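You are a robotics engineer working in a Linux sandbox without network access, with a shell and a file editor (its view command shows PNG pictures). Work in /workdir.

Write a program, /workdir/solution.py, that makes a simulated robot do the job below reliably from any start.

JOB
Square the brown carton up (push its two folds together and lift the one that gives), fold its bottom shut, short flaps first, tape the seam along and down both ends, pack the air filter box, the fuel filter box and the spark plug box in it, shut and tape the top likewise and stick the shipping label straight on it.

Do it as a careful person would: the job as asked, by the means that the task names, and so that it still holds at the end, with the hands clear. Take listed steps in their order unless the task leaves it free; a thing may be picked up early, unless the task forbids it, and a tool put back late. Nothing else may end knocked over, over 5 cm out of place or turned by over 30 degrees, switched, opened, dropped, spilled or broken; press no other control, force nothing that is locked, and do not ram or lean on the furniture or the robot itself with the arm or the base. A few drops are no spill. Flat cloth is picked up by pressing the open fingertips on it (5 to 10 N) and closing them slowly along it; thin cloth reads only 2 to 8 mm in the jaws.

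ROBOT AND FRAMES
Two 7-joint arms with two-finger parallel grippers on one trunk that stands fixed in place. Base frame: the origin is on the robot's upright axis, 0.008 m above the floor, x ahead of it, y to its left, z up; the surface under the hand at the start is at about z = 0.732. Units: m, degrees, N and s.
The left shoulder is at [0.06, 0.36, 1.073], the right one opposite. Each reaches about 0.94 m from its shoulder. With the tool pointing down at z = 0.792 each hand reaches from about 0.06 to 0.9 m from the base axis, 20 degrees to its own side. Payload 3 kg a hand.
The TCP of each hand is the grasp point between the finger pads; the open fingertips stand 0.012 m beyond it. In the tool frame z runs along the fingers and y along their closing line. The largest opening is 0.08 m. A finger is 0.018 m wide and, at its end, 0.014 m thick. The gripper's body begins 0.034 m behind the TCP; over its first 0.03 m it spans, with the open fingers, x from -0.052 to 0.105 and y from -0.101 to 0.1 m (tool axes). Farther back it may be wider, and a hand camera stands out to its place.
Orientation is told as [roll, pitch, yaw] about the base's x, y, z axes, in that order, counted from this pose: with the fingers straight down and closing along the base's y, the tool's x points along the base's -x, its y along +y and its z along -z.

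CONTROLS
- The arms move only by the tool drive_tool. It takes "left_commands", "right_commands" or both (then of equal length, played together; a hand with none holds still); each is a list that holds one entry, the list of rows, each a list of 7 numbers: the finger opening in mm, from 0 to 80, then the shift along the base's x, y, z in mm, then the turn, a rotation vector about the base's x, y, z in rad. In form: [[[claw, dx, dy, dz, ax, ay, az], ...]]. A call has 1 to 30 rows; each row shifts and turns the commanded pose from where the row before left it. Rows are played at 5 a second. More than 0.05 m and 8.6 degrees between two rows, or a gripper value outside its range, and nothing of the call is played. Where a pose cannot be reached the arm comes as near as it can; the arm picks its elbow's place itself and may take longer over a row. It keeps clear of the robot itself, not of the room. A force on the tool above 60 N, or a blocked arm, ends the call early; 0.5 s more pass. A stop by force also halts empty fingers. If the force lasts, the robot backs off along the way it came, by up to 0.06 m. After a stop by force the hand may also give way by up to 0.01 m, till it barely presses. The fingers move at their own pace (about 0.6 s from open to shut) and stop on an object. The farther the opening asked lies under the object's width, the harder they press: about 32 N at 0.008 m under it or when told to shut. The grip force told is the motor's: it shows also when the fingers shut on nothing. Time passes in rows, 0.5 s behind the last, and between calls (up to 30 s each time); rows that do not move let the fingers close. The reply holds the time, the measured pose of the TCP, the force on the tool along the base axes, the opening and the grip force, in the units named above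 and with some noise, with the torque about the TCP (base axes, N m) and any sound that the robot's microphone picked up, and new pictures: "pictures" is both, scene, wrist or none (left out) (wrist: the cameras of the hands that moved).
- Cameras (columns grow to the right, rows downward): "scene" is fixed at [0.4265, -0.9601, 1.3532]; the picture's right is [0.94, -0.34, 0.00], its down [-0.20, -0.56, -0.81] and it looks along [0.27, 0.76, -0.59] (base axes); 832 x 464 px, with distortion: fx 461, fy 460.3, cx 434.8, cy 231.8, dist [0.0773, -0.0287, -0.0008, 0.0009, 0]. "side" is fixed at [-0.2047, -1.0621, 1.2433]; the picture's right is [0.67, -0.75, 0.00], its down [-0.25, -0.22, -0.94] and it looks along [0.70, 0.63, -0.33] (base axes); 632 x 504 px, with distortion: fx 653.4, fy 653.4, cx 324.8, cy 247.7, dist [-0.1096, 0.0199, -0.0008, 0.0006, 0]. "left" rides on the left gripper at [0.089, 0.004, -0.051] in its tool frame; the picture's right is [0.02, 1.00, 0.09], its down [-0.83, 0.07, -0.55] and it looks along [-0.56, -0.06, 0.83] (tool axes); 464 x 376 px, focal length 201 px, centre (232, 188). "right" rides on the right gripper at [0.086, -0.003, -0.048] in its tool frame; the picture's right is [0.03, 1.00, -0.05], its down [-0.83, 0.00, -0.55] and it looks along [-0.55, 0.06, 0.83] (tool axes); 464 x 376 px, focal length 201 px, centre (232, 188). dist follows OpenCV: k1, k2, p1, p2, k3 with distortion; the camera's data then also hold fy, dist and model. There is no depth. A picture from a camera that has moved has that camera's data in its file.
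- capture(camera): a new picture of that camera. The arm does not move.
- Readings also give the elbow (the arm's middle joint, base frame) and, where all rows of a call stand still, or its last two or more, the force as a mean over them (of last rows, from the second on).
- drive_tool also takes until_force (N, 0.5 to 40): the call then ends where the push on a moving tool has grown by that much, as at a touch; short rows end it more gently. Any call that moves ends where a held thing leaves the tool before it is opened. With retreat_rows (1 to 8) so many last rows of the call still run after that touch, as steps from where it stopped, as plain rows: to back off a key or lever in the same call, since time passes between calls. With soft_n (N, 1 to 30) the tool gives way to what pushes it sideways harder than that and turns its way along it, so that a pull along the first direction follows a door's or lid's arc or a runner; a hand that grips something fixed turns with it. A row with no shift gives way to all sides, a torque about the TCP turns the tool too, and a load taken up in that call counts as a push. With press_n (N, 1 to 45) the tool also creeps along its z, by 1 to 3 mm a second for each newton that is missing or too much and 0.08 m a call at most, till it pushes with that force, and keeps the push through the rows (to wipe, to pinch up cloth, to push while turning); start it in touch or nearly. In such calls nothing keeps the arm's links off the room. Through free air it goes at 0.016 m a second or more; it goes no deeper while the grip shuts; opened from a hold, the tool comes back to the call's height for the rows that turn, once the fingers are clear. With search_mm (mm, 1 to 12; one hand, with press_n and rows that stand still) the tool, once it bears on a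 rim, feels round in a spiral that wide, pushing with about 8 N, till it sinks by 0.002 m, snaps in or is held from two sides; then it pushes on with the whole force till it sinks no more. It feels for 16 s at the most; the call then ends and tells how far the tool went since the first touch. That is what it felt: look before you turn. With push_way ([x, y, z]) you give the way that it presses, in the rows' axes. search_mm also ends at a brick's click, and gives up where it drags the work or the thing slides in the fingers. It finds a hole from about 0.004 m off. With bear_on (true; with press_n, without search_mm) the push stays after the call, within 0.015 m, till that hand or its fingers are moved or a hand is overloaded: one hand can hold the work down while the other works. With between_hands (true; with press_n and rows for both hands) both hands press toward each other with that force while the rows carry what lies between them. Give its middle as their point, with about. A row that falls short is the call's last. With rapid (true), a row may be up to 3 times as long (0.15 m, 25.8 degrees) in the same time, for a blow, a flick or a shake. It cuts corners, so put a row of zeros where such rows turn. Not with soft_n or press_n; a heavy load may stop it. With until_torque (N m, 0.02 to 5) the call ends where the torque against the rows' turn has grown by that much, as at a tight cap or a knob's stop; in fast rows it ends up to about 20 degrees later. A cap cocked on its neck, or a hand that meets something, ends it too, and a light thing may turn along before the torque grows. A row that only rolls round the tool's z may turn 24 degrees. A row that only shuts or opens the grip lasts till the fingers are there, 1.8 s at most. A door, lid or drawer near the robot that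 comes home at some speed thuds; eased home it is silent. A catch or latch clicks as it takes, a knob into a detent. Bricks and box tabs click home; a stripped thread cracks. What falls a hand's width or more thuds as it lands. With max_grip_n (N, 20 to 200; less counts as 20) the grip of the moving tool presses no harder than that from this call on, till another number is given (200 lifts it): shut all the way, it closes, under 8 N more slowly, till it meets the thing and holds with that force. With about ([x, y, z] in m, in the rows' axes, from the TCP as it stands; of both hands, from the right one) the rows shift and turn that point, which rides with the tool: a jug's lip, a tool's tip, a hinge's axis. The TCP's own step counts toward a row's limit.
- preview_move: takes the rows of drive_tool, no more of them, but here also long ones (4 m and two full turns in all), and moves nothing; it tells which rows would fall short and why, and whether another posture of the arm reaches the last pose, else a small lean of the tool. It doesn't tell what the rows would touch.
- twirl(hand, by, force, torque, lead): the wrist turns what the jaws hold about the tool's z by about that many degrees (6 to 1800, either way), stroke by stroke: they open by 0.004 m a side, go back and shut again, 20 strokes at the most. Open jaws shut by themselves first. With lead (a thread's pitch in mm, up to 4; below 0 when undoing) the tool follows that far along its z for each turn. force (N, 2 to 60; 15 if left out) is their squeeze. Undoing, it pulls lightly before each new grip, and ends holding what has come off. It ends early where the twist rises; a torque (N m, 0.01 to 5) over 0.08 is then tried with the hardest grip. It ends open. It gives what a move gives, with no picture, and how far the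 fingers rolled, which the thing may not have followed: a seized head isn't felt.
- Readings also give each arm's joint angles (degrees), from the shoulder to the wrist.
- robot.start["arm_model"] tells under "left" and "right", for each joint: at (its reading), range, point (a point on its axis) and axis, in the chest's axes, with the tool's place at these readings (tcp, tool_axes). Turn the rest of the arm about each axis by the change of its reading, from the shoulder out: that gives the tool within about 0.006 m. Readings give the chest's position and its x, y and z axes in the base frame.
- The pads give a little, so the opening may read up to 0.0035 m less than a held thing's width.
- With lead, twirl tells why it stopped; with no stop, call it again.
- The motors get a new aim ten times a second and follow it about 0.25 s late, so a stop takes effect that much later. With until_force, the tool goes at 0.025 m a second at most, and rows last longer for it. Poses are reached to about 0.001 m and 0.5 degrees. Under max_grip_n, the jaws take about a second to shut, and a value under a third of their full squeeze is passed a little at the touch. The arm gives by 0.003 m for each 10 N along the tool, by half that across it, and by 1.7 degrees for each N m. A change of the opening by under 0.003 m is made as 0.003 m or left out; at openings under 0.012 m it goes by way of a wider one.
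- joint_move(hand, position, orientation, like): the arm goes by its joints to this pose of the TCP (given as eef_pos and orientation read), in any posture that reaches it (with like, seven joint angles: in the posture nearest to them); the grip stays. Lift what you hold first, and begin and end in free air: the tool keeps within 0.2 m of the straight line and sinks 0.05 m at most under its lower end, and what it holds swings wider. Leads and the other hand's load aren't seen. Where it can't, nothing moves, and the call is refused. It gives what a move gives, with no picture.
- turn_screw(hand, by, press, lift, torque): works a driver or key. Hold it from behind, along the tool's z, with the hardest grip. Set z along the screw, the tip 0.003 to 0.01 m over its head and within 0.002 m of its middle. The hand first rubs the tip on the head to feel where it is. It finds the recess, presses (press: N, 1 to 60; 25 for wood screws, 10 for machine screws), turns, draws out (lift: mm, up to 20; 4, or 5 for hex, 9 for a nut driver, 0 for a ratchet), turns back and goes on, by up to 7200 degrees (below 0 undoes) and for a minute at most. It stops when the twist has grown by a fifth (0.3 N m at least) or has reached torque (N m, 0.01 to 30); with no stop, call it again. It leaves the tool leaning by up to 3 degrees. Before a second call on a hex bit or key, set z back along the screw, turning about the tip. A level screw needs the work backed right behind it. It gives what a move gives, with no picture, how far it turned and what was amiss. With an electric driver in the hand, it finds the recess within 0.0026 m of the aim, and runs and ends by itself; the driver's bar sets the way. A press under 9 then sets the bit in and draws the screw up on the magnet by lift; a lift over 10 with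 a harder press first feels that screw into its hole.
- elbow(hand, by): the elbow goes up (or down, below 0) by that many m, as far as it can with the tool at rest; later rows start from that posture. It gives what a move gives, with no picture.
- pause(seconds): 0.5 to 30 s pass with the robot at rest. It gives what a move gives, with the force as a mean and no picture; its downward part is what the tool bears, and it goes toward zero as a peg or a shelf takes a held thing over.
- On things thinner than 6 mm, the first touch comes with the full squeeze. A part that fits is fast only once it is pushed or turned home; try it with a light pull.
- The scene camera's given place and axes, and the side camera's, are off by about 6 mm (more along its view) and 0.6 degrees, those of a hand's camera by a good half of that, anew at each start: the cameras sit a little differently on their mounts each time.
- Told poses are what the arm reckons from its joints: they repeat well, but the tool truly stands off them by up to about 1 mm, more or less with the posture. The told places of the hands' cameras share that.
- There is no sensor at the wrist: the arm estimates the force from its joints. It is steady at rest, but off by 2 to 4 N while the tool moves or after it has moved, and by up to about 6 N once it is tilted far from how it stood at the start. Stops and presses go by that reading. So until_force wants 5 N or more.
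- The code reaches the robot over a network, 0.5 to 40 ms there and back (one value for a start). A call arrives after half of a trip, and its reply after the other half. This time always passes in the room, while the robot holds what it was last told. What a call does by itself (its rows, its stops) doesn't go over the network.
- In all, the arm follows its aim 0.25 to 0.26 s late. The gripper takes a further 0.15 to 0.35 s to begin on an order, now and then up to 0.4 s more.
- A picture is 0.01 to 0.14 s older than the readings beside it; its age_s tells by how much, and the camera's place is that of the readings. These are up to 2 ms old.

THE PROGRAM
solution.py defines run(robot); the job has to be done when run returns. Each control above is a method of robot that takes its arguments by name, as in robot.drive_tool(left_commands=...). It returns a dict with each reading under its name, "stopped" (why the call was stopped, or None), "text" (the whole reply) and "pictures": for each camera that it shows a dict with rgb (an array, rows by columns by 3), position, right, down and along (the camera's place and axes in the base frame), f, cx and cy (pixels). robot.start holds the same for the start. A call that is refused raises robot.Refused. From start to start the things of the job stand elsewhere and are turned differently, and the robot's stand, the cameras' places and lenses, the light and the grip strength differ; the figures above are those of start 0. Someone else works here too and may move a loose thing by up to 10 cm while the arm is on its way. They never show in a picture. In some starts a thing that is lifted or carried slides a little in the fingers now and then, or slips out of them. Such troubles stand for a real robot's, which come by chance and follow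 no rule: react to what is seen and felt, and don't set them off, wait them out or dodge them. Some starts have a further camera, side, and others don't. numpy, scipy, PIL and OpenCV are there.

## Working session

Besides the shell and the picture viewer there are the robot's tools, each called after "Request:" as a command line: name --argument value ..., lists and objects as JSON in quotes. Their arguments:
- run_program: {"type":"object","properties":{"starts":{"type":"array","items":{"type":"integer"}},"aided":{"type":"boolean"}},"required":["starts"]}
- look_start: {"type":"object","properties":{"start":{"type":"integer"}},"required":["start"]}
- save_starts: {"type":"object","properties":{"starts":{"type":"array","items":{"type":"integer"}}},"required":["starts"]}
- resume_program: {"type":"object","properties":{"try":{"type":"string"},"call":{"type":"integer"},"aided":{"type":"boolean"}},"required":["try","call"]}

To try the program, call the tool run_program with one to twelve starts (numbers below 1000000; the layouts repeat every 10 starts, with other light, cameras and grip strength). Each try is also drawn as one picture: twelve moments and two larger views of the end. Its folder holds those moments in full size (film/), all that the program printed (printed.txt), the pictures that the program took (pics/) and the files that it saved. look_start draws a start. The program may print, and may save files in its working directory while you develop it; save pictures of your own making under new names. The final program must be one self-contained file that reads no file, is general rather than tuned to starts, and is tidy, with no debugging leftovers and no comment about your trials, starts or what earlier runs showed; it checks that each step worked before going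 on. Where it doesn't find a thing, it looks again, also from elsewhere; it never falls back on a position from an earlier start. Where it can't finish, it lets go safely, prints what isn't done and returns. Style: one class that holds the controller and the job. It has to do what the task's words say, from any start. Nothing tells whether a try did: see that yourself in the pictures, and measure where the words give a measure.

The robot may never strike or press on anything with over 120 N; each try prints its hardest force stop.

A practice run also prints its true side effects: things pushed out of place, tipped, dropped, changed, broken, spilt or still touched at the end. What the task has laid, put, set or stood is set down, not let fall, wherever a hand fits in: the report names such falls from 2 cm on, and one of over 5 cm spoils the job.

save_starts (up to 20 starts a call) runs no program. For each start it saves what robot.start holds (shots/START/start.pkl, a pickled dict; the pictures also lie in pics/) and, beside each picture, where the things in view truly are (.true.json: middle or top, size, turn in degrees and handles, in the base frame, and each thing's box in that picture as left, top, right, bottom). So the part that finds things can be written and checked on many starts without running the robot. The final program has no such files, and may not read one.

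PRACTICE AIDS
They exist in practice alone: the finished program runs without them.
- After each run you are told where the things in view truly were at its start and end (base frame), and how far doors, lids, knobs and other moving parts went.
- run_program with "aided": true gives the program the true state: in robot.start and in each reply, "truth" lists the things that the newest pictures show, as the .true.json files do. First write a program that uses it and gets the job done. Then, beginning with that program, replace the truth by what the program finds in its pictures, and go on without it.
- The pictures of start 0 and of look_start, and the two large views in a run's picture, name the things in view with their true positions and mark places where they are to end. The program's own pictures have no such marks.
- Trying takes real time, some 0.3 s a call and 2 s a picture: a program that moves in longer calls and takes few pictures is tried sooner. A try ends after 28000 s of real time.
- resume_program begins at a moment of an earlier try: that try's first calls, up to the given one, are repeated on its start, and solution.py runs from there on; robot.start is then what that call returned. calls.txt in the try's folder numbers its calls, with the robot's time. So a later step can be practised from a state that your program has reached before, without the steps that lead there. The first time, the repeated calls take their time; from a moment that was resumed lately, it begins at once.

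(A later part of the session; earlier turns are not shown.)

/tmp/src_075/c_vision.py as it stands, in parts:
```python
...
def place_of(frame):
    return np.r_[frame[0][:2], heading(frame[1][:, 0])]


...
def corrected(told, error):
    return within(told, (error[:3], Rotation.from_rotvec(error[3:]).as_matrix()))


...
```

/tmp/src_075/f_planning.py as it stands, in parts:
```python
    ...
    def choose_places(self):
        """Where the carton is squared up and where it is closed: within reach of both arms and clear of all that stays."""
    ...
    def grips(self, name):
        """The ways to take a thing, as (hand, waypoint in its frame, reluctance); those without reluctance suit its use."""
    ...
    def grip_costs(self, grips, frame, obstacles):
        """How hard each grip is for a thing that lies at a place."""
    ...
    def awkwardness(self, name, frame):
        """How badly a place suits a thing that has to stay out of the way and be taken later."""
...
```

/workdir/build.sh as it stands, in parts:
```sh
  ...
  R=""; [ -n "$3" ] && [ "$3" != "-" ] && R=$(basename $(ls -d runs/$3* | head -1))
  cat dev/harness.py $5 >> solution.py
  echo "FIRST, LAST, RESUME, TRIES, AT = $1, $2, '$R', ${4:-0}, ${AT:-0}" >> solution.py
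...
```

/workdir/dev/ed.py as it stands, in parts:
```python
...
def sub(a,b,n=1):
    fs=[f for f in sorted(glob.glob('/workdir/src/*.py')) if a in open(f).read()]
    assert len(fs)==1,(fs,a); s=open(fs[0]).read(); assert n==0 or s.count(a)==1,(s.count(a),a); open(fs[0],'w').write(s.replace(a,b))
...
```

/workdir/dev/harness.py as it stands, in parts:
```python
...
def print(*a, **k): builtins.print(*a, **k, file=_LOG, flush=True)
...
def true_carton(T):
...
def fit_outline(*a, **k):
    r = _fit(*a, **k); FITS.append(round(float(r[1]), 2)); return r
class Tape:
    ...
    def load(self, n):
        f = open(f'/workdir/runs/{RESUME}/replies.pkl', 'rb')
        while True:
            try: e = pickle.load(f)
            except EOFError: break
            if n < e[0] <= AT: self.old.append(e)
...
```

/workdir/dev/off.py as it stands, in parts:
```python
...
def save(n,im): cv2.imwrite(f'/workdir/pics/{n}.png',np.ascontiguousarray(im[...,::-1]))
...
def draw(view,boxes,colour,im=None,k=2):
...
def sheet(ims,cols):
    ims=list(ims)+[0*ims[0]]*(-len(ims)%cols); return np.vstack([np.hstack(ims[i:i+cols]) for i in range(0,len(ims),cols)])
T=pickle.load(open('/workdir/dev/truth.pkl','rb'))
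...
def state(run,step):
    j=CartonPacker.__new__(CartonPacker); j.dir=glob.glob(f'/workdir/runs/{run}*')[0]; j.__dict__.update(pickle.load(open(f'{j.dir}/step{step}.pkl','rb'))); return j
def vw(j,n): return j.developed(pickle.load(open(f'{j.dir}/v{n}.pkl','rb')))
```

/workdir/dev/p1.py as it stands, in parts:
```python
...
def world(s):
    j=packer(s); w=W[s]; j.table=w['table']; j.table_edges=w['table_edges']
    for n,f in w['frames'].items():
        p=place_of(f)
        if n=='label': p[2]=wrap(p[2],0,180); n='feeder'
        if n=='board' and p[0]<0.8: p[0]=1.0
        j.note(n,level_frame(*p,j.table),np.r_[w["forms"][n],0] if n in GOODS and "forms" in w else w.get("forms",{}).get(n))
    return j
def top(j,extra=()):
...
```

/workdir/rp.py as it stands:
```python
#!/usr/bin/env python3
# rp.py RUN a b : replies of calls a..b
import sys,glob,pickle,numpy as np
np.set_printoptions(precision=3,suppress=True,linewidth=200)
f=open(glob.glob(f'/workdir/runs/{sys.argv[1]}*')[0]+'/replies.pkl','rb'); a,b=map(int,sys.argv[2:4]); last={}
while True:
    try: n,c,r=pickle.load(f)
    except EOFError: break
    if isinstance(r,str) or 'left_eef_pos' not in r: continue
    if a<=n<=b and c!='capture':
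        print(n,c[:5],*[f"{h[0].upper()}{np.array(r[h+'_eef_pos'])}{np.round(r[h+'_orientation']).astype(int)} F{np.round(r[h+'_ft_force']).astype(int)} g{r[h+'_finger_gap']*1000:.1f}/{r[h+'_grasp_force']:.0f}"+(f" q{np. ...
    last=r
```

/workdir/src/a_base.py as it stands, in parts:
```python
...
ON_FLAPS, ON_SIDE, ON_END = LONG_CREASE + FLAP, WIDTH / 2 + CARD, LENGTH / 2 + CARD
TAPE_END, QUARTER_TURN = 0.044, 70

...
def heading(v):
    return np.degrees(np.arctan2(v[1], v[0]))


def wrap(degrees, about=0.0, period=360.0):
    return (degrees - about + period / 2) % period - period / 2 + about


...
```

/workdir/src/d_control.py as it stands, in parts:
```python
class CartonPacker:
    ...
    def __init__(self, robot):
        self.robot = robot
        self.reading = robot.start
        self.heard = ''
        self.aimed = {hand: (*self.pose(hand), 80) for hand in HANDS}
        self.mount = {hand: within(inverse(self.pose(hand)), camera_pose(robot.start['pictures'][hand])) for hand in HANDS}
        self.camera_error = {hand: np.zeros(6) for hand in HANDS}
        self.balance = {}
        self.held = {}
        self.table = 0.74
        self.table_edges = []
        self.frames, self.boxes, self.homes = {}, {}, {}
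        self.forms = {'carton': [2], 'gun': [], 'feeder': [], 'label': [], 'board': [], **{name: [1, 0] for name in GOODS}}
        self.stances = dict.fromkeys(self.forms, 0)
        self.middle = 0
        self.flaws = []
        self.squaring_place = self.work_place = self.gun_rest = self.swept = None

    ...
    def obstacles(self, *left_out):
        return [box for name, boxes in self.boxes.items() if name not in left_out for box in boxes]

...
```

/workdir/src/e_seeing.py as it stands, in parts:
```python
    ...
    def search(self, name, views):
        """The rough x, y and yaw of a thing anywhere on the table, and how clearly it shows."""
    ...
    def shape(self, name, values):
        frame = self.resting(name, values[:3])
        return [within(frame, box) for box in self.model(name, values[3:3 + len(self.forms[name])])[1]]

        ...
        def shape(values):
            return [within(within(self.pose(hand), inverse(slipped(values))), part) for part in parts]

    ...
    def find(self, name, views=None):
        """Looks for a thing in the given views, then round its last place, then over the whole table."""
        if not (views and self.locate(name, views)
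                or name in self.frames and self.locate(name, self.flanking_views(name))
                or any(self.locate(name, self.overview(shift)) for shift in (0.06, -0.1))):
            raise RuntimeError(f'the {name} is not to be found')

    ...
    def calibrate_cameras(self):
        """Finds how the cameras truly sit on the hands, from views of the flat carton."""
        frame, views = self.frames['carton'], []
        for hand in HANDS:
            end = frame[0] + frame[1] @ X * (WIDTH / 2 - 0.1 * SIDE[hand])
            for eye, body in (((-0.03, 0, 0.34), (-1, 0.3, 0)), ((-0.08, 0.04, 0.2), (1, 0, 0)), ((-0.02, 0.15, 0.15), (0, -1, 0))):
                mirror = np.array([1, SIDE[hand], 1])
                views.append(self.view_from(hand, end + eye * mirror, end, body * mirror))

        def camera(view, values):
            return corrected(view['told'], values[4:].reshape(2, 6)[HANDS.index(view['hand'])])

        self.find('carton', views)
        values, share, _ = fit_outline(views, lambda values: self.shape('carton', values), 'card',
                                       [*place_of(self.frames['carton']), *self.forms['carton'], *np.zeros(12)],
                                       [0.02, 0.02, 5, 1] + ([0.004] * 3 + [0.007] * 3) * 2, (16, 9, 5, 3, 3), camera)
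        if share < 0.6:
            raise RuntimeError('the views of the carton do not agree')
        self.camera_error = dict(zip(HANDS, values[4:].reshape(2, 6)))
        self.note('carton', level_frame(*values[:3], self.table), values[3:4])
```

```bash
cd /workdir && cat src/c_vision.py; cat dev/p1.py; cat dev/off.py; cat dev/ed.py
```

```text
# ---------------------------------------------------------------- shapes, as lists of boxes

def level_frame(x, y, yaw, z):
    return np.array([x, y, z]), joint_turn(np.radians(yaw), 2)


def place_of(frame):
    return np.r_[frame[0][:2], heading(frame[1][:, 0])]


def carton_tube(angle, upper, lower):
    """Walls and flaps round the z axis. The flaps' angles go: long at -y, short at +x, long at +y, short at -x."""
    ahead = np.array([cos(angle), sin(angle), 0])
    corner, panels = -LENGTH / 2 * X - WIDTH / 2 * ahead, []
    for i, (along, size) in enumerate(((X, LENGTH), (ahead, WIDTH), (-X, LENGTH), (-ahead, WIDTH))):
        out, crease = np.array([along[1], -along[0], 0]), SHORT_CREASE if i % 2 else LONG_CREASE
        middle = corner + size / 2 * along + CARD / 2 * out
        panels.append((middle, np.array([along, out, Z]).T, np.array([size / 2, CARD / 2, crease])))
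        for up, folded in ((Z, upper[i]), (-Z, lower[i])):
            span, face = cos(folded) * up - sin(folded) * out, cos(folded) * out + sin(folded) * up
            panels.append((middle + crease * up + FLAP / 2 * span, np.array([along, face, span]).T,
                           np.array([size / 2 - 0.003 * (i % 2), CARD / 2, FLAP / 2])))
        corner = corner + size * along
    return panels


def lying_carton(angle):
    frame = WIDTH / 2 * (cos(angle) * X + sin(angle) * Z) + CARD * Z, turn(X, 90)
    return [within(frame, panel) for panel in carton_tube(angle, [0] * 4, [0] * 4)]


def standing_carton(middle, angle, flaps):
    """The height of its middle tells how it stands: on its open top flaps, on its far end or on its bottom."""
    frame = middle * Z, turn(Y, 90 * (middle == ON_END))
    return [within(frame, panel) for panel in carton_tube(angle, flaps, [90 * (middle == LID)] * 4)]


def block(size, x=0.0, y=0.0, base=0.0):
    return np.array([x, y, base + size[2] / 2]), np.eye(3), np.array(size) / 2


def drum(middle, radius, half, count=8):
    size = np.array([radius, radius * np.tan(np.pi / 2 / count), half])
    return [(middle, turn(Z, 180 * i / count), size) for i in range(count)]


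GUN_HANDLE = block((0.126, 0.0215, 0.028), 0.005, base=GUN_HEIGHT - 0.014)
GUN_RED_PARTS = [GUN_HANDLE, *drum(GUN_ROLL + 0.0232 * Z, 0.0377, 0.0002)]
GUN_TAPE = [*drum(GUN_ROLL, 0.054, 0.024), *drum(GUN_ROLLER, ROLLER_RADIUS, 0.024, 4),
            (np.array([0.2017, 0.009, GUN_HEIGHT]), turn(Z, -63), np.array([0.05, 0.0003, 0.024]))]
GUN_BODY = [GUN_HANDLE, block((0.09, 0.05, 0.058), 0.205, -0.02),
            *[(GUN_ROLL, turn(Z, a), np.array([0.056, 0.023, GUN_HEIGHT])) for a in range(0, 180, 45)]]
GUN_ON_EDGE = np.array([0, GUN_HEIGHT, 0.042]), turn(X, 90)
LABEL_SHEET, HANGING_LABEL = block(LABEL + 0.0002 * Z), block((0.08, LABEL[1], 0.1), -0.017, base=-0.1)
WAITING_LABEL = shifted(LABEL_SHEET, (FEEDER[2] - 0.0005) * Z)
FEEDER_BODY = block(FEEDER, LABEL_OVERHANG)
BOARD_FACE = within((0 * X, turn(Y, 30)), block((0.004, 0.42, 0.32)))
FLAT_CARTON = block((LENGTH + WIDTH, 2 * ON_FLAPS, 0.012), WIDTH / 2)


# ---------------------------------------------------------------- the room that work takes
# Each is told by its outermost poses, the spheres round what is moved, and the box that the table has to bear.

def squaring_work():
    folds = {'left': [at_fold(-1, 15, x, 0.0035) for x in (-0.145, -0.1)],
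             'right': [at_fold(1, 15, 0.28, 0.007)] + [at_lifted_fold(angle, 0, 0) for angle in (50, 90, 135)]}
    clamp = clamping_paths(X, ON_END, [(ON_SIDE * Z, 20, 0.03), (ON_SIDE * Z, 20, -0.01), (0.17 * Z, 0, 0)])
    return joined(folds, clamp), filled(block((0.49, 2 * ON_FLAPS, 0.03), 0.02)), block((LENGTH + WIDTH, 0.17, 0), WIDTH / 2)


def closing_work():
    paths = [clamping_paths(-Y, ON_SIDE, [(ON_FLAPS * Z, 45, 0.03), (0.185 * Z, 0, 0), (ON_END * Z, -45, 0.03),
                                          (ON_END * Z - 0.035 * X, 60, 0.03), (0.087 * Z, -30, 0.03)])]
    crosswise = 0 * X, turn(Z, -QUARTER_TURN)
    paths.append(placed(crosswise, clamping_paths(X, ON_END, [(0.17 * Z, -50, 0), (ON_FLAPS * Z, -70, 0.03)])))
    paths += [pinching_paths(0, 0), placed(crosswise, pinching_paths(0, 0))]
    room = [within((0 * X, turn(Z, -yaw)), block((2 * ON_END, 2 * ON_SIDE, 0.02), base=0.03)) for yaw in np.linspace(0, QUARTER_TURN, 4)]
    for middle in (ON_FLAPS, LID):
        guns = [gun_at(middle, *stage) for stage in ((0.15, 0.03, 96), (0.145, -0.05, 96), (0.02, 0.009, 96), (-0.05, 0.006, 40),
                                                     (-0.131, 0, 40), (-0.122, -0.045, 40), (-0.15, -0.045, 58))]
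        room += [within(guns[1], box) for box in GUN_BODY[1:3]]
        paths += [long_flap_paths(middle, [(-0.012, 0.09, 20), pulling_out(85), (0.09, 0.018, 45), pushing_in(100)]),
                  short_flap_paths(middle, [(0, 0.085, 0.008), (0, 0.05, 0.008), (90, 0.03, 0), (160, 0.03, 0)]),
                  {'right': [within(gun, gun_grip()) for gun in guns], 'left': [on_lid(middle, -0.08, 0, 0), on_lid(middle, 0.04, 0.05, 0, 26)]}]
    return joined(*paths), np.vstack([filled(box) for box in room]), block((LENGTH, WIDTH, 0))


# ---------------------------------------------------------------- pictures
# A view is a picture with its camera's pose, its tones (warmth, greenness, lightness) and the mask of
# what the robot doesn't hide. Maps lie on the table's plane.

CELL = 0.004
GRID = np.stack(np.meshgrid(np.arange(0.3, 1.3, CELL), np.arange(-1.2, 0.7, CELL), [0.0], indexing='ij'), -1)[:, :, 0]
CORNERS = np.array(list(itertools.product((-1.0, 1.0), repeat=3)))
EDGES = [(a, b) for a, b in itertools.combinations(CORNERS, 2) if (a != b).sum() == 1]


def camera_pose(picture):
    return np.array(picture['position']), aim(picture['along'], np.array(picture['right']))


def project(view, points):
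    local = (points - view['camera'][0]) @ view['camera'][1]
    pixels = local[..., :2] / np.maximum(local[..., 2:], 0.005) * view['f'] + [view['cx'] - 0.5, view['cy'] - 0.5]
    return np.clip(pixels, -9000, 9000)


def sample(image, pixels, outside=0):
    flat = pixels.astype(np.float32).reshape(len(pixels), -1, 2)
    values = cv2.remap(image, flat, None, cv2.INTER_LINEAR, borderValue=outside)
    return values.reshape(pixels.shape[:-1] + image.shape[2:])


def corners(box):
    return box[0] + CORNERS * box[2] @ box[1].T


def rays_meet(view, pixels, boxes):
    eye, axes = view['camera']
    rays = np.column_stack([(pixels - [view['cx'] - 0.5, view['cy'] - 0.5]) / view['f'], np.ones(len(pixels))]) @ axes.T
    met = np.zeros(len(pixels), bool)
    for middle, box_axes, half in boxes:
        origin, way = (eye - middle) @ box_axes, rays @ box_axes + 1e-12
        a, b = (-half - origin) / way, (half - origin) / way
        met |= np.maximum(np.minimum(a, b).max(1), 0) < np.maximum(a, b).min(1)
    return met


def tones(rgb):
    red, green, blue = np.log(cv2.GaussianBlur(rgb.astype(np.float32), (0, 0), 0.8) + 6).transpose(2, 0, 1)
    return np.dstack([red - blue, green - (red + blue) / 2, (red + green + blue) / 3])


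def above(value, limit, width):
    return np.clip(0.5 + (value - limit) / width, 0, 1)


def likeness(view, colour):
    """How much each pixel looks like a colour, from 0 to 1."""
    warm, green, light = view['tones'].transpose(2, 0, 1)
    tests = {
        'table': lambda: above(-0.1, warm, 0.14) * above(light, -0.6, 0.2),
        'card': lambda: above(warm, 0.38, 0.2) * above(green, -0.22, 0.1),
        'tape': lambda: above(warm, 0.83, 0.2),
        'red': lambda: above(warm, 0.45, 0.3) * above(-0.22, green, 0.15),
        'white': lambda: above(light, 0.1, 0.3) * above(0.4, np.abs(warm - 0.1), 0.15),
        'pale': lambda: above(warm, -0.08, 0.14) * above(0.45, warm, 0.15) * above(light, -0.4, 0.3),
        'dark': lambda: above(-0.3, light, 0.3) * above(0.45, np.abs(warm + 0.1), 0.15),
        'spark plug box': lambda: above(warm, 0.5, 0.3) * above(green - 0.12 * warm, 0.14, 0.12),
        'air filter box': lambda: above(0.3, warm, 0.2) * above(green, 0.26, 0.15),
        'fuel filter box': lambda: above(-0.6, warm + 0.7 * green, 0.25),
    }
    return tests[colour]().astype(np.float32)


def unhidden(view, other_arm):
    """The mask of the pixels that neither the camera's own hand nor the other arm hides."""
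    mask = np.ones(view['rgb'].shape[:2], np.uint8)
    half = view['gap'] / 2
    parts = [corners(block((0.056, 0.21, 0.02), base=-0.055))]
    for side in (-1, 1):
        tip = corners(block((0.019, 0.015, 0.022), y=side * (half + 0.007), base=-0.01))
        parts.append(np.vstack([tip, corners(block((0.024, 0.022, 0.016), y=side * (half + 0.017), base=-0.04))]))
    for part in parts:
        pixels = project(view, view['tool'][0] + part @ view['tool'][1].T)
        cv2.fillConvexPoly(mask, cv2.convexHull(pixels.astype(np.int32)), 0)
    for sphere in other_arm:
        offset = sphere[:3] - view['camera'][0]
        depth = offset @ view['camera'][1][:, 2]
        if depth > 0.45 * np.linalg.norm(offset):
            radius = 1.15 * view['f'] * sphere[3] * np.linalg.norm(offset) / depth ** 2
            cv2.circle(mask, project(view, sphere[:3]).astype(int).tolist(), int(radius), 0, -1)
    return cv2.erode(mask, np.ones((15, 15), np.uint8)).astype(np.float32)


def footprints(views, colour, levels):
    """A map from -1 to 1 of where the colour shows at all the given levels; 0 where nothing is seen."""
    total, count = 0, 0
    for view in views:
        like = cv2.morphologyEx(likeness(view, colour), cv2.MORPH_CLOSE, np.ones((5, 5), np.uint8))
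        pixels = [project(view, GRID + level * Z) for level in levels]
        seen = np.min([sample(view['free'], p) for p in pixels], axis=0)
        total = total + seen * (2 * np.min([sample(like, p) for p in pixels], axis=0) - 1)
        count = count + seen
    return (total / np.maximum(count, 1)).astype(np.float32)


def stencil(boxes, yaw, grow=0.0):
    """The boxes' footprint, turned and grown, as a map round their frame's origin."""
    reach = int(max(np.linalg.norm(corners(box)[:, :2], axis=1).max() for box in boxes) / CELL) + 9
    cells = np.stack(np.meshgrid(*[np.arange(-reach, reach + 1) * CELL] * 2, [0], indexing='ij'), -1)[:, :, 0]
    cells = cells @ turn(Z, yaw)
    inside = [(np.abs((cells - middle * LEVEL) @ axes) <= half + grow)[..., :2].all(-1) for middle, axes, half in boxes]
    return np.any(inside, axis=0).astype(np.float32)


def mean_under(chart, weights):
    return cv2.filter2D(chart, -1, weights / weights.sum(), borderType=cv2.BORDER_CONSTANT)


def stands_out(chart, boxes, yaw):
    """For each place on a map, how well the boxes' footprint fits there, up to 1."""
    inside = stencil(boxes, yaw)
    return (mean_under(chart, inside) - mean_under(chart, stencil(boxes, yaw, 0.016) - inside)) / 2


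def best_place(score, yaws):
    """The x, y and yaw where a map that depends on the yaw is highest, and its value there."""
    charts = np.array([score(yaw) for yaw in yaws])
    k, i, j = np.unravel_index(charts.argmax(), charts.shape)
    return [*GRID[i, j, :2], yaws[k]], charts[k, i, j]


def outline_points(boxes, owner, local):
    middles, axes, halves = (np.array(part)[owner] for part in zip(*boxes))
    return middles + np.einsum('nij,nj->ni', axes, local * halves)


def outline_matches(view, boxes, colour, reach):
    """Points on the boxes' outline with the picture's nearest fitting edge, and how many points are in view."""
    owner, local, ahead = [], [], []
    for (i, box), (a, b) in itertools.product(enumerate(boxes), EDGES):
        count = int(np.linalg.norm((b - a) * box[2]) / 0.006)
        for share in (np.arange(count) + 0.5) / max(count, 1):
            owner.append(i)
            local.append(a + (b - a) * share)
            ahead.append(a + (b - a) * (share + 0.001))
    owner, local = np.array(owner * 2), np.array(local * 2)
    pixels = project(view, outline_points(boxes, owner, local))
    normal = unit(project(view, outline_points(boxes, owner, np.array(ahead * 2))) - pixels + 1e-9)[:, ::-1] * [1, -1]
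    normal[len(normal) // 2:] *= -1
    keep = np.minimum(sample(view['free'], pixels - 3 * normal), sample(view['free'], pixels + 3 * normal)) > 0.99
    for offset, wanted in ((0.05, False), (3, False), (-2, True)):
        keep[keep] = rays_meet(view, (pixels + offset * normal)[keep], boxes) == wanted
    owner, local, pixels, normal = owner[keep], local[keep], pixels[keep], normal[keep]
    if not keep.any():
        return owner, local, pixels, normal, 0
    steps = np.arange(-reach - 3, reach + 3.1, 0.5)
    lines = pixels[:, None] + steps[:, None] * normal[:, None]
    aside = normal[:, None, ::-1] * [1, -1]
    profile = np.mean([sample(view['smooth'], lines + k * aside) for k in (-1, 0, 1)], axis=0)
    slope = np.linalg.norm(ndimage.gaussian_filter1d(profile, 1.2, axis=1, order=1), axis=-1)
    like = sample(likeness(view, colour), lines)
    drop = np.roll(like, 5, axis=1) - np.roll(like, -5, axis=1)
    peak = (slope >= np.roll(slope, 1, axis=1)) & (slope > np.roll(slope, -1, axis=1)) & (np.abs(steps) <= reach)
    merit = peak * (drop > 0.3) * (sample(view['free'], lines) > 0.99) * drop * slope / (1 + (steps / reach) ** 2)
    rows = np.flatnonzero(merit.max(1) > 0)
    best = merit[rows].argmax(1)
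    before, at, after = (slope[rows, best + k] for k in (-1, 0, 1))
    found = steps[best] + 0.25 * (before - after) / (before - 2 * at + after - 1e-9)
    return owner[rows], local[rows], pixels[rows] + found[:, None] * normal[rows], normal[rows], len(pixels)


def corrected(told, error):
    return within(told, (error[:3], Rotation.from_rotvec(error[3:]).as_matrix()))


def fit_outline(views, shape, colour, guess, spread, reaches=(12, 7, 4, 3), camera=None):
    """Fits shape(values), a list of boxes, to the views; camera(view, values) may move their cameras too.

    Returns the values, the share of the outline that was found, and how unsure each value remains.
    """
    guess, spread = np.array(guess, float), np.array(spread, float)

    def seen(scaled):
        values = guess + scaled * spread
        return shape(values), [dict(view, camera=camera(view, values)) if camera else view for view in views]

    def misses(scaled):
        boxes, moved = seen(scaled)
        return np.concatenate([((project(view, outline_points(boxes, owner, local)) - pixels) * normal).sum(1)
                               for view, (owner, local, pixels, normal, _) in zip(moved, matches)])

    scaled, stiffness = np.zeros(len(guess)), np.eye(len(guess))
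    for reach in reaches:
        boxes, moved = seen(scaled)
        matches = [outline_matches(view, boxes, colour, reach) for view in moved]
        miss = misses(scaled)
        slopes = np.array([(misses(scaled + 0.001 * e) - miss) / 0.001 for e in np.eye(len(guess))]).T
        change = 0 * scaled
        for softness in np.geomspace(reach, reach / 4, 6):
            weighted = slopes.T / (1 + ((miss + slopes @ change) / softness) ** 2) ** 2 / 4
            stiffness = weighted @ slopes + np.eye(len(guess))
            change = -np.linalg.solve(stiffness, weighted @ miss + scaled)
        scaled = scaled + change
    share = (np.abs(misses(scaled)) < 2).sum() / max(sum(match[-1] for match in matches), 15)
    return guess + scaled * spread, share, spread * np.sqrt(np.diag(np.linalg.inv(stiffness)))
exec(open('/workdir/dev/off.py').read())
W=pickle.load(open('/workdir/dev/worlds.pkl','rb'))
def world(s):
    j=packer(s); w=W[s]; j.table=w['table']; j.table_edges=w['table_edges']
    for n,f in w['frames'].items():
        p=place_of(f)
        if n=='label': p[2]=wrap(p[2],0,180); n='feeder'
        if n=='board' and p[0]<0.8: p[0]=1.0
        j.note(n,level_frame(*p,j.table),np.r_[w["forms"][n],0] if n in GOODS and "forms" in w else w.get("forms",{}).get(n))
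    return j
def top(j,extra=()):
    im=np.full((300,560,3),255,np.uint8); px=lambda p:(int((0.55-p[1])*350),int((1.2-p[0])*350))
    for c in j.swept:
        h=c[2]-j.table-0.06
        if h<c[3]: cv2.circle(im,px(c),int(350*np.sqrt(c[3]**2-max(h,0)**2)),(225,225,225),-1)
    for n,o in j.table_edges: t=np.cross(Z,n); cv2.line(im,px(n*o-2*t),px(n*o+2*t),(0,0,255),1)
    def box(b,c): cv2.polylines(im,[cv2.convexHull(np.array([px(p) for p in corners(b)]))],True,c,1)
    for b in extra: box(b,(180,180,0))
    for n,B in j.boxes.items():
        for b in (B if n!='carton' else [within(j.frames[n],FLAT_CARTON)]): box(b,(0,0,0))
    box(within(j.squaring_place,FLAT_CARTON),(255,0,0)); box(within(j.work_place,block((LENGTH,WIDTH,0))),(0,160,0))
    return im
if __name__=='__main__':
    ims=[]
    for s in map(int,sys.argv[1:] or range(10)):
        j=world(s); t0=time.time(); j.choose_places(); t1=time.time()
        print(s,'work',np.round(place_of(j.work_place),3),round(j.burden(j.work_place,*closing_work())[0],2),'sq',np.round(np.subtract(place_of(j.squaring_place),place_of(j.frames['carton'])),3),round(j.burden(j.squaring_place,*squaring_work())[0],2),round(t1-t0),end=' | ')
        old=[]
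        for n in (*GOODS,'gun'):
            a=j.awkwardness(n,j.frames[n])
            if a>0.6:
                old+=j.boxes[n]; j.note(n,j.parking_place(n)); print(n[:3],round(a,1),'->',round(j.awkwardness(n,j.frames[n]),1),end=' ')
        print(round(time.time()-t1)); ims.append(top(j,old))
    save('o',sheet(ims,3))
import glob,pickle,json,sys,time,types
exec(''.join(open(f).read() for f in sorted(glob.glob('/workdir/src/*.py'))))
np.set_printoptions(precision=3,suppress=True,linewidth=170)
def save(n,im): cv2.imwrite(f'/workdir/pics/{n}.png',np.ascontiguousarray(im[...,::-1]))
def packer(s=0): return CartonPacker(types.SimpleNamespace(start=pickle.load(open(f'/workdir/shots/{s}/start.pkl','rb'))))
def draw(view,boxes,colour,im=None,k=2):
    im=cv2.resize(view['rgb'],None,fx=k,fy=k,interpolation=cv2.INTER_CUBIC) if im is None else im
    for b in boxes:
        for a,c in EDGES:
            P=b[0]+np.array([a,c])*b[2]@b[1].T
            if ((P-view['camera'][0])@view['camera'][1][:,2]).min()>0.01:
                p=((project(view,P)+0.5)*k-0.5).round().astype(int); cv2.line(im,p[0].tolist(),p[1].tolist(),(255,0,255),1)
    if colour:
        for p in outline_matches(view,boxes,colour,3)[2]: cv2.circle(im,((p+0.5)*k-0.5).round().astype(int).tolist(),1,(0,255,0),-1)
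    return im
def sheet(ims,cols):
    ims=list(ims)+[0*ims[0]]*(-len(ims)%cols); return np.vstack([np.hstack(ims[i:i+cols]) for i in range(0,len(ims),cols)])
T=pickle.load(open('/workdir/dev/truth.pkl','rb'))
def old_views(s):
    j=packer(s); V=[]
    for h in HANDS:
        p0=j.robot.start['pictures'][h]; j.mount[h]=within(inverse(j.pose(h)),(p0['position'],aim(p0['along'],p0['right'])))
        p=pickle.load(open(f'/workdir/runs/003_start{s}/{h[0]}.pkl','rb')); told=(p['position'],aim(p['along'],p['right']))
        V.append(j.developed(dict(p,hand=h,told=told,tool=within(told,inverse(j.mount[h])),gap=0.08,other=np.radians([-60,-20,0,90,0,90,0]))))
    j.table=T[s]['brown carton']['foot_top_z'][0]
    return j,V
def true_pose(th,n):
    t=th.get({'carton':'brown carton','gun':'red tape gun','label':'shipping label','board':'leaflet'}.get(n,n))
    return t and [*(t['handles'][0] if n=='gun' else t['centre'])[:2],t['yaw']+90*(n in('label','board'))]
def state(run,step):
    j=CartonPacker.__new__(CartonPacker); j.dir=glob.glob(f'/workdir/runs/{run}*')[0]; j.__dict__.update(pickle.load(open(f'{j.dir}/step{step}.pkl','rb'))); return j
def vw(j,n): return j.developed(pickle.load(open(f'{j.dir}/v{n}.pkl','rb')))
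import glob
def sub(a,b,n=1):
    fs=[f for f in sorted(glob.glob('/workdir/src/*.py')) if a in open(f).read()]
    assert len(fs)==1,(fs,a); s=open(fs[0]).read(); assert n==0 or s.count(a)==1,(s.count(a),a); open(fs[0],'w').write(s.replace(a,b))
def redef(name,text):
    """replace a function or method by new text ('' deletes it)"""
    import re
    for f in sorted(glob.glob('/workdir/src/*.py')):
        L=open(f).read().split('\n')
        for i,l in enumerate(L):
            m=re.match(r'( *)def '+name+r'\(',l)
            if m and len(m[1])<=4:
                k=i+1
                while k<len(L) and (not L[k].strip() or len(L[k])-len(L[k].lstrip())>len(m[1])): k+=1
                if text:
                    while not L[k-1].strip(): k-=1
                open(f,'w').write('\n'.join(L[:i]+(text.strip('\n').split('\n') if text else [])+L[k:])); return
    raise KeyError(name)
```

```bash
cd /workdir && sed -n 1,60p runs/076_start30/log.txt | cut -c1-200
```

```text
STEP 0 finding the things (call 0, t 0, cpu 0)
  [8] carton v[2, 4, 6, 8] [0.74] [  0.655  -0.327 -96.69 ] [0.2] true th 2.0 at [ 7.6  5.  -5.2] yaw -0.6
  [8] gun v[2, 4, 6, 8] [0.87, 0.14] [ 0.705 -0.914 57.356] [] true at [-5.  -7.3 21. ] yaw 0.6
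  [8] feeder v[2, 4, 6, 8] [0.55] [  0.792  -0.019 -28.391] [] true at [ 5.7 -1.7 67. ] yaw -0.6
  [8] board v[2, 4, 6, 8] [0.77] [ 0.842 -0.426 -1.134] [] true at [ 99.5  -4.7 124.9] yaw 0.1
  [8] spark  v[2, 4, 6, 8] [0.77, 0.0] [   0.689    0.004 -101.96 ] [0.95 0.  ] true at [2.6 4.8 5. ] yaw -1.0 scale 0.929 tilt 0
  [8] air fi v[2, 4, 6, 8] [0.74, 0.52, 0.29] [   0.625   -0.121 -108.168] [0.91 0.  ] true at [-1.1  4.6 11. ] yaw 1.2 scale 0.936 tilt 0
  [8] fuel f v[2, 4, 6, 8] [0.68, 0.0] [  0.733  -0.163 172.905] [0.93 0.  ] true at [-4.6 -1.9 11. ] yaw -2.9 scale 0.929 tilt 0
  [13] carton v[2, 4, 6, 8] [0.98] [  0.655  -0.33  -96.73 ] [2.] true th 2.0 at [4.7 5.1 0.8] yaw -0.6
  [28] carton v[18, 20, 22, 24, 26, 28] [0.36, 0.36] NOT FOUND
  [32] carton v[30, 32] [0.72, 0.58] [  0.664  -0.335 -96.657] [4.] true th 2.0 at [ 1.1 -4.3  0.8] yaw -0.6
  [40] carton v[34, 36, 38, 40] [0.93] [  0.661  -0.339 -97.01 ] [4.2] true th 2.0 at [-3.6 -1.7  0.8] yaw -0.3
  [40] gun v[34, 36, 38, 40] [0.98] [ 0.71  -0.926 58.011] [] true at [ 2.9  3.7 27. ] yaw -0.0
  [40] feeder v[34, 36, 38, 40] [0.98] [  0.796  -0.022 -28.01 ] [] true at [ 0.4 -0.8 73. ] yaw -1.0
  [40] board v[34, 36, 38, 40] [0.85] [ 0.848 -0.432 -1.47 ] [] true at [ 92.5   1.  130.9] yaw 0.5
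  [40] spark  v[34, 36, 38, 40] [0.83] [   0.693   -0.    -102.358] [0.95 0.  ] true at [-0.2  0.1 11. ] yaw -0.6 scale 0.929 tilt 0
  [40] air fi v[34, 36, 38, 40] [0.83] [   0.63    -0.121 -107.129] [0.92 0.  ] true at [ 0.3 -0.4 17. ] yaw 0.1 scale 0.936 tilt 0
  [40] fuel f v[34, 36, 38, 40] [0.88] [  0.738  -0.164 170.807] [0.91 0.  ] true at [ 0.5 -1.8 17. ] yaw -0.8 scale 0.929 tilt 0
STEP 1 making room (call 40, t 74, cpu 11)
  [44] air fi v[42, 44] [0.91] [   0.63    -0.121 -106.666] [0.93 0.  ] true at [-0.4  0.  17. ] yaw -0.3 scale 0.936 tilt 0
  [46] air fi v[46] [1.0] [   0.629   -0.119 -106.856] [0.92 0.  ] true at [ 1.1  1.4 17. ] yaw -0.1 scale 0.936 tilt 0
  [54] release air 50.8 gap 50.0 F 16
  [57] air fi v[57] [1.0] [   0.78     0.144 -106.477] [0.93 0.  ] true at [ 1.1  1.4 17. ] yaw -0.5 scale 0.936 tilt 0
  [61] fuel f v[59, 61] [1.0] [  0.738  -0.163 171.222] [ 0.92 -0.  ] true at [ 0.3 -1.  17. ] yaw -1.2 scale 0.929 tilt 0
  [63] fuel f v[63] [0.88] [  0.739  -0.165 169.649] [ 0.92 -0.  ] true at [ 1.4 -2.7 17. ] yaw 0.4 scale 0.929 tilt 0
   [67] drive_tool F3 stopped in row 3 (right hand): the held thing left the tool; the commanded pose is now the measured one []
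park: it slipped out of the fingers
  [75] fuel f v[72, 75] [0.94] [  0.739  -0.159 171.197] [ 0.92 -0.  ] true at [ 0.  -0.5 17. ] yaw -0.2 scale 0.929 tilt 0
  [77] fuel f v[77] [0.81] [  0.74   -0.161 170.563] [0.92 0.  ] true at [ 0.8 -1.8 17. ] yaw 0.4 scale 0.929 tilt 0
  [86] release fue 38.5 gap 42.4 F 17
  [89] fuel f v[89] [1.0] [  0.634   0.135 171.47 ] [ 0.92 -0.  ] true at [ 0.5 -1.4 17. ] yaw -0.5 scale 0.929 tilt 0
  [95] gun v[93, 95] [0.91] [ 0.708 -0.924 57.955] [] true at [ 1.6  0.4 27. ] yaw 0.0
  [97] gun v[97] [0.96] [ 0.707 -0.922 58.403] [] true at [ 0.7 -0.3 27. ] yaw -0.4
  [107] gun v[107] [0.97] [ 0.661 -0.862 57.994] [] true at [-1.5  0.4 27. ] yaw 0.0
  [111] spark  v[109, 111] [0.88] [   0.694   -0.001 -102.222] [0.93 0.  ] true at [-0.6 -0.7 11. ] yaw -0.8 scale 0.929 tilt 0
  [114] spark  v[114] [0.95] [   0.694   -0.003 -103.046] [0.91 0.  ] true at [-3. -2. 11.] yaw 0.0 scale 0.929 tilt 0
park: the fingers met something over the spark plug box
  [124] spark  v[122, 124] [0.86] [   0.694   -0.001 -102.275] [0.92 0.  ] true at [-0.8 -0.8 11. ] yaw -0.7 scale 0.929 tilt 0
  [127] spark  v[127] [0.95] [   0.694   -0.003 -101.514] [0.92 0.  ] true at [-2.4 -1.4 11. ] yaw -1.5 scale 0.929 tilt 0
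park: the fingers met something over the spark plug box
  [137] spark  v[135, 137] [0.86] [   0.693   -0.001 -102.267] [0.92 0.  ] true at [-0.9 -0.6 11. ] yaw -0.7 scale 0.929 tilt 0
  [140] spark  v[140] [0.9] [   0.694   -0.004 -103.1  ] [0.9 0. ] true at [-3.6 -2.1 11. ] yaw 0.1 scale 0.929 tilt 0
park: the fingers met something over the spark plug box
  [150] spark  v[148, 150] [0.86] [   0.693   -0.001 -102.098] [0.92 0.  ] true at [-0.8 -0.7 11. ] yaw -0.9 scale 0.929 tilt 0
  [153] spark  v[153] [1.0] [   0.694   -0.003 -101.536] [0.92 0.  ] true at [-2.4 -1.5 11. ] yaw -1.5 scale 0.929 tilt 0
park: the fingers met something over the spark plug box
make_room: the fingers met something over the spark plug box
  [164] spark  v[162, 164] [0.87] [   0.694   -0.001 -102.448] [0.92 0.  ] true at [-0.6 -0.7 11. ] yaw -0.6 scale 0.929 tilt 0
  [167] spark  v[167] [1.0] [   0.694   -0.003 -103.096] [0.91 0.  ] true at [-2.7 -2.2 11. ] yaw 0.1 scale 0.929 tilt 0
park: the fingers met something over the spark plug box
  [177] spark  v[175, 177] [0.86] [   0.694   -0.001 -102.071] [0.92 0.  ] true at [-0.6 -0.7 11. ] yaw -0.9 scale 0.929 tilt 0
  [180] spark  v[180] [0.72, 0.9, 0.31] [   0.694   -0.003 -102.742] [0.92 0.  ] true at [-2.4 -1.6 11. ] yaw -0.3 scale 0.929 tilt 0
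park: the fingers met something over the spark plug box
  [190] spark  v[188, 190] [0.87] [   0.694   -0.001 -102.533] [0.92 0.  ] true at [-1.  -0.8 11. ] yaw -0.5 scale 0.929 tilt 0
  [193] spark  v[193] [1.0] [   0.694   -0.003 -101.852] [0.92 0.  ] true at [-2.5 -1.7 11. ] yaw -1.1 scale 0.929 tilt 0
park: the fingers met something over the spark plug box
  [203] spark  v[201, 203] [0.86] [   0.694   -0.001 -102.382] [0.92 0.  ] true at [-0.8 -0.8 11. ] yaw -0.6 scale 0.929 tilt 0
  [206] spark  v[206] [1.0] [   0.694   -0.003 -102.078] [0.92 0.  ] true at [-2.5 -1.6 11. ] yaw -0.9 scale 0.929 tilt 0
park: the fingers met something over the spark plug box
make_room: the fingers met something over the spark plug box
```

```bash
cd /workdir && cat > /tmp/a.py <<'E'
exec(open('/workdir/dev/off.py').read())
j=state('076_start30',1); j.camera_error={h:np.zeros(6) for h in HANDS}
V=[vw(j,n) for n in (18,20,22,24,26,28)]
B=j.shape('carton',[0.655,-0.33,-96.73,2])
save('o',sheet([draw(v,B,'card',k=1) for v in V],3))
for v in V: print(j.fit('carton',[v],[0.655,-0.33,-96.73]))
E
python3 /tmp/a.py; ./rp.py 076_start30 112 120
```

```text
(np.float64(0.71), 0, array([  0.651,  -0.333, -96.129,  -3.288]))
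(np.float64(0.8532110091743119), 0, array([  0.666,  -0.337, -97.296,   0.78 ]))
(np.float64(0.9154228855721394), 0, array([  0.659,  -0.344, -97.826,   1.923]))
(np.float64(0.7901785714285714), 0, array([  0.651,  -0.339, -97.353,   1.589]))
(np.float64(0.7267441860465116), 0, array([  0.665,  -0.342, -97.304,   2.304]))
(np.float64(0.9113300492610837), 0, array([  0.664,  -0.331, -97.102,   3.306]))
112 joint L[0.614 0.134 0.98 ][ -5 -19 -60] F[ 0 -1 -1] g80.0/0 R[ 0.451 -0.419  1.04 ][0 0 0] F[ 0 -1 -1] g80.0/0 
113 joint L[0.697 0.015 0.846][ 27  25 -90] F[ 1 -1 -1] g80.0/0 
115 drive L[0.698 0.012 0.786][ 27  25 -91] F[1 0 1] g54.9/0 
116 drive L[0.698 0.012 0.763][ 27  25 -91] F[ 0 -2  0] g54.9/0 stopped in row 1 (left hand): the force on the too
117 drive L[ 0.679 -0.002  0.815][ 27  25 -91] F[ 0 -1  0] g54.9/0 
118 drive R[ 0.451 -0.42   1.1  ][0 0 0] F[-2  0 -3] g80.0/0 
119 drive L[ 0.68  -0.002  0.854][ 27  25 -91] F[ 0 -2 -1] g54.9/0 
120 joint L[0.615 0.131 0.979][ -5 -18 -59] F[ 0  0 -2] g54.9/0 
```

View /workdir/pics/o.png

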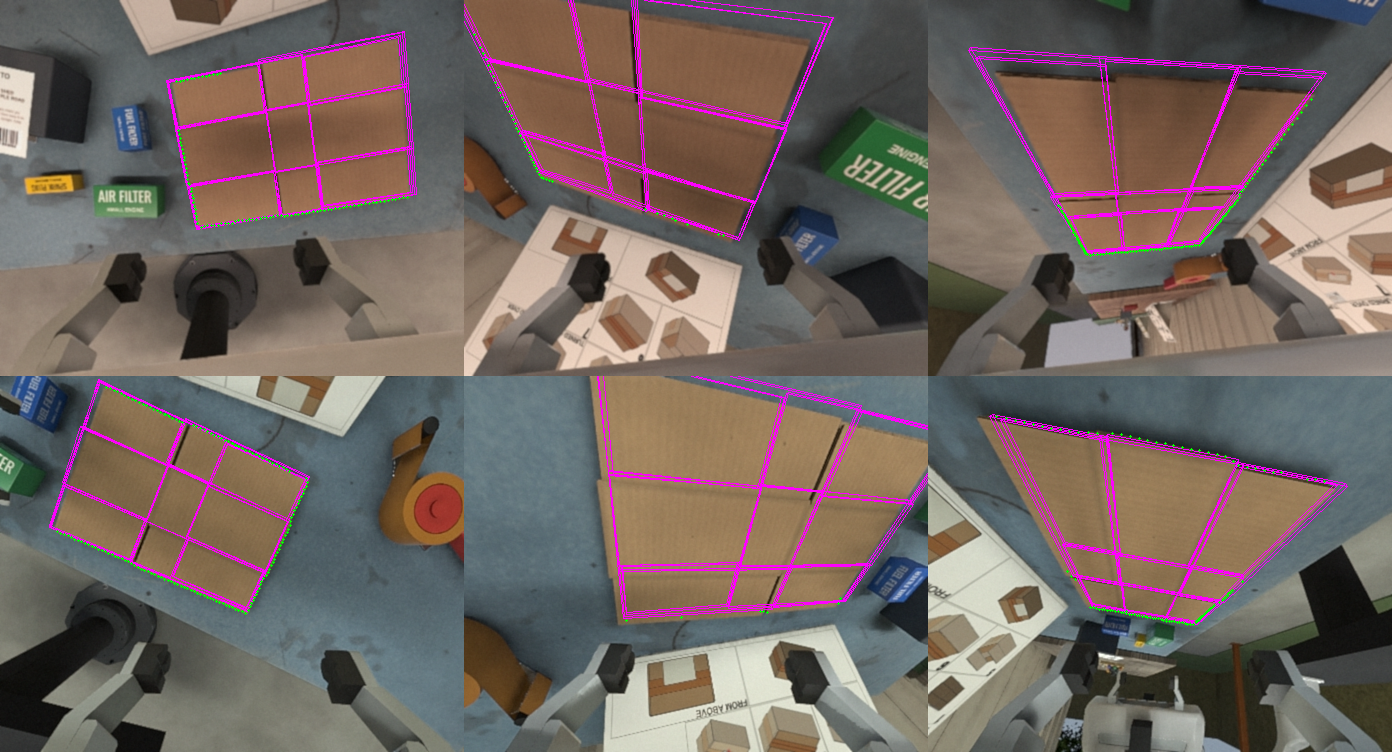

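```bash
cd /workdir && cat > /tmp/a.py <<'E'
exec(open('/workdir/dev/off.py').read())
import re
exec(re.search(r'def true_carton.*?(?=class Dev)',open('dev/harness.py').read(),re.S)[0])
def truths(d):
    f=open(d+'/replies.pkl','rb'); T={}
    while True:
        try: n,c,r=pickle.load(f)
        except EOFError: return T
        if c=='capture': T[n]={t['name']:t for t in r.get('truth') or ()}
for d in sorted(glob.glob('runs/076*')+glob.glob('runs/064*')):
    TT=truths(d)
    for m in re.finditer(r'carton v\[(\d+(?:, \d+){5})\]',open(d+'/log.txt').read()):
        ns=eval(m[1]); j=state(d[5:],1); j.camera_error={h:np.zeros(6) for h in HANDS}; V=[vw(j,n) for n in ns]
        C,R,th,fl,front=true_carton({k:v for n in ns for k,v in TT[n].items()}); tp=np.r_[front[:2],wrap(heading(R[:,0]),-90,180)]
        j.forms['carton']=np.array([2.]); g=j.fit('carton',V[3:4],tp+[0.005,0.005,1])[2][:3]
        cam=lambda view,values: corrected(view['told'], values[4:].reshape(2, 6)[HANDS.index(view['hand'])])
        out=[]
        for reaches,sp in (((16,9,5,3,3),(0.004,0.007)),((28,16,9,5,3,3),(0.006,0.007))):
            v,share,u=fit_outline(V,lambda v:j.shape('carton',v),'card',[*g,2,*np.zeros(12)],[0.02,0.02,5,0.5]+([sp[0]]*3+[sp[1]]*3)*2,reaches,cam)
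            out+=[round(share,2),((v[:3]-tp)*[1000,1000,1]).round(1),v[3].round(1)]
        print(d[5:],*out,(v[4:].reshape(2,6)*([1000]*3+[57.3]*3)).round(1).tolist())
E
python3 /tmp/a.py
```

```text
064_start21 0.92 [-0.1  0.6 -0.3] 2.7 0.91 [-0.1  0.7 -0.3] 2.7 [[0.7, -3.3, 0.9, -0.7, -0.3, 0.2], [-2.2, 1.9, -3.1, 0.1, -0.0, 0.1]]
064_start23 0.92 [ 0.1  0.2 -0.1] 2.5 0.91 [ 0.2  0.2 -0.1] 2.5 [[4.3, -4.6, -8.6, -0.7, -0.3, -0.3], [-0.3, -0.0, -2.2, -0.1, -0.1, -0.1]]
064_start25 0.9 [-0.3  0.5  0.1] 2.5 0.89 [-0.3  0.5  0.1] 2.4 [[-1.3, -3.0, 5.1, -0.4, -0.0, -0.1], [-3.0, 1.2, 4.9, -0.4, 0.1, -0.8]]
076_start30 0.87 [-1.2 -0.7  0.3] 2.4 0.87 [-1.2 -0.8  0.3] 2.5 [[1.9, -1.4, -8.4, 0.5, 0.0, -0.6], [5.0, -3.2, -3.4, 0.3, 0.2, -0.1]]
076_start31 0.88 [-1.  -0.5  0.4] 2.4 0.88 [-1.  -0.5  0.4] 2.5 [[-1.8, -0.7, 0.3, -0.6, -0.1, -0.1], [-1.7, 3.9, -6.5, -0.0, 0.0, -0.1]]
076_start31 0.88 [-0.1 -0.   0.1] 2.4 0.89 [-0.1 -0.   0.1] 2.4 [[-1.5, -1.8, -0.7, -0.8, -0.2, 0.1], [-0.7, 2.2, -7.6, -0.2, -0.2, -0.0]]
076_start32 0.9 [-0.4  0.   0.1] 2.7 0.9 [-0.4  0.   0.1] 2.8 [[1.7, 3.8, -6.7, -0.3, -0.1, -0.4], [-2.0, 0.8, -1.6, -0.3, -0.1, -0.0]]
076_start32 0.87 [-0.3 -1.1  0.1] 2.5 0.86 [-0.3 -1.1  0.1] 2.5 [[1.6, 2.5, -6.8, -0.4, -0.1, -0.3], [-3.1, 0.2, -0.4, -0.3, -0.0, 0.1]]
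```

```bash
cd /workdir && cat > /tmp/e.py <<'E'
exec(open('dev/ed.py').read())
sub("""        self.find('carton', views)
        values, share, _ = fit_outline(views, lambda values: self.shape('carton', values), 'card',
                                       [*place_of(self.frames['carton']), *self.forms['carton'], *np.zeros(12)],
                                       [0.02, 0.02, 5, 1] + ([0.004] * 3 + [0.007] * 3) * 2, (16, 9, 5, 3, 3), camera)""",
"""        self.find('carton', views[3:4])
        values, share, _ = fit_outline(views, lambda values: self.shape('carton', values), 'card',
                                       [*place_of(self.frames['carton']), FLAT_ANGLE, *np.zeros(12)],
                                       [0.02, 0.02, 5, 0.5] + ([0.005] * 3 + [0.007] * 3) * 2, (28, 16, 9, 5, 3, 3), camera)""")
sub("TAPE_END, QUARTER_TURN = 0.044, 70","TAPE_END, FLAT_ANGLE, QUARTER_TURN = 0.044, 2, 70")
sub("{'carton': [2],","{'carton': [FLAT_ANGLE],")
E
python3 /tmp/e.py; cat > /tmp/a.py <<'E'
__name__='x'
exec(open('/workdir/dev/p1.py').read())
ims=[]
for s in range(10):
    j=world(s); j.choose_places(); print(s,end=' ')
    for n in GOODS:
        G=j.grips(n); c=j.grip_costs(G,j.frames[n],j.obstacles(n)); al=np.array([abs(abs(g[1][1][1,1])-1)<1e-6 for g in G])
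        c0=j.grip_costs(G,j.frames[n],j.obstacles(*GOODS)); cf=j.grip_costs(G,j.frames[n],[])
        print(f'| {n[:3]} awk {j.awkwardness(n,j.frames[n]):5.1f} best {c.min():.1f} aligned {c[al].min():.1f} {c0[al].min():.1f} free {cf[al].min():.1f}',end=' ')
    G=j.grips('gun'); c=j.grip_costs(G,j.frames['gun'],j.obstacles('gun')); print(f"| gun {j.awkwardness('gun',j.frames['gun']):.1f} {c.min():.1f} {c[::7].min():.1f}")
    ims.append(top(j))
save('o',sheet(ims,3))
E
python3 /tmp/a.py
```

```text
0 | spa awk  12.6 best 1.0 aligned 6.9 6.9 free 0.0 | air awk  19.1 best 0.0 aligned 0.0 0.0 free 0.0 | fue awk  14.1 best 0.4 aligned 1.2 1.2 free 0.0 | gun 4.0 0.8 inf
1 | spa awk  13.4 best 0.0 aligned 0.0 0.0 free 0.0 | air awk  19.1 best 0.0 aligned 0.0 0.0 free 0.0 | fue awk  10.4 best 0.0 aligned 0.0 0.0 free 0.0 | gun 0.0 0.0 0.0
2 | spa awk   1.8 best 0.0 aligned 0.0 0.0 free 0.0 | air awk  17.5 best 0.0 aligned 0.0 0.0 free 0.0 | fue awk  11.7 best 0.1 aligned 0.1 0.1 free 0.1 | gun 4.0 0.2 0.2
3 | spa awk   1.2 best 0.0 aligned 0.0 0.0 free 0.0 | air awk  19.1 best 0.0 aligned 0.0 0.0 free 0.0 | fue awk  14.2 best 0.9 aligned 2.1 2.1 free 0.0 | gun 0.0 0.0 0.0
4 | spa awk   0.0 best 0.0 aligned 0.0 0.0 free 0.0 | air awk  15.8 best 0.0 aligned 0.0 0.0 free 0.0 | fue awk  12.8 best 0.0 aligned 0.0 0.0 free 0.0 | gun 0.0 0.0 0.0
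5 | spa awk   8.2 best 0.0 aligned 0.0 0.0 free 0.0 | air awk  16.3 best 0.0 aligned 0.0 0.0 free 0.0 | fue awk   6.2 best 0.0 aligned 0.0 0.0 free 0.0 | gun 4.0 0.2 0.2
6 | spa awk   8.6 best 0.0 aligned 0.0 0.0 free 0.0 | air awk   0.4 best 0.0 aligned 0.0 0.0 free 0.0 | fue awk   6.5 best 0.4 aligned 2.1 2.1 free 0.0 | gun 0.0 0.0 0.0
7 | spa awk   4.0 best 1.3 aligned inf inf free inf | air awk  19.1 best 0.0 aligned 0.0 0.0 free 0.0 | fue awk   0.4 best 0.0 aligned 0.0 0.0 free 0.0 | gun 4.0 0.6 inf
8 | spa awk  15.0 best 0.0 aligned 0.0 0.0 free 0.0 | air awk  19.1 best 0.0 aligned 0.0 0.0 free 0.0 | fue awk   4.0 best 0.6 aligned inf inf free inf | gun 0.0 0.0 0.0
9 | spa awk  13.2 best 0.0 aligned 0.0 0.0 free 0.0 | air awk  18.3 best 0.0 aligned 0.0 0.0 free 0.0 | fue awk   4.0 best 4.5 aligned inf inf free inf | gun 0.0 0.0 0.0
```

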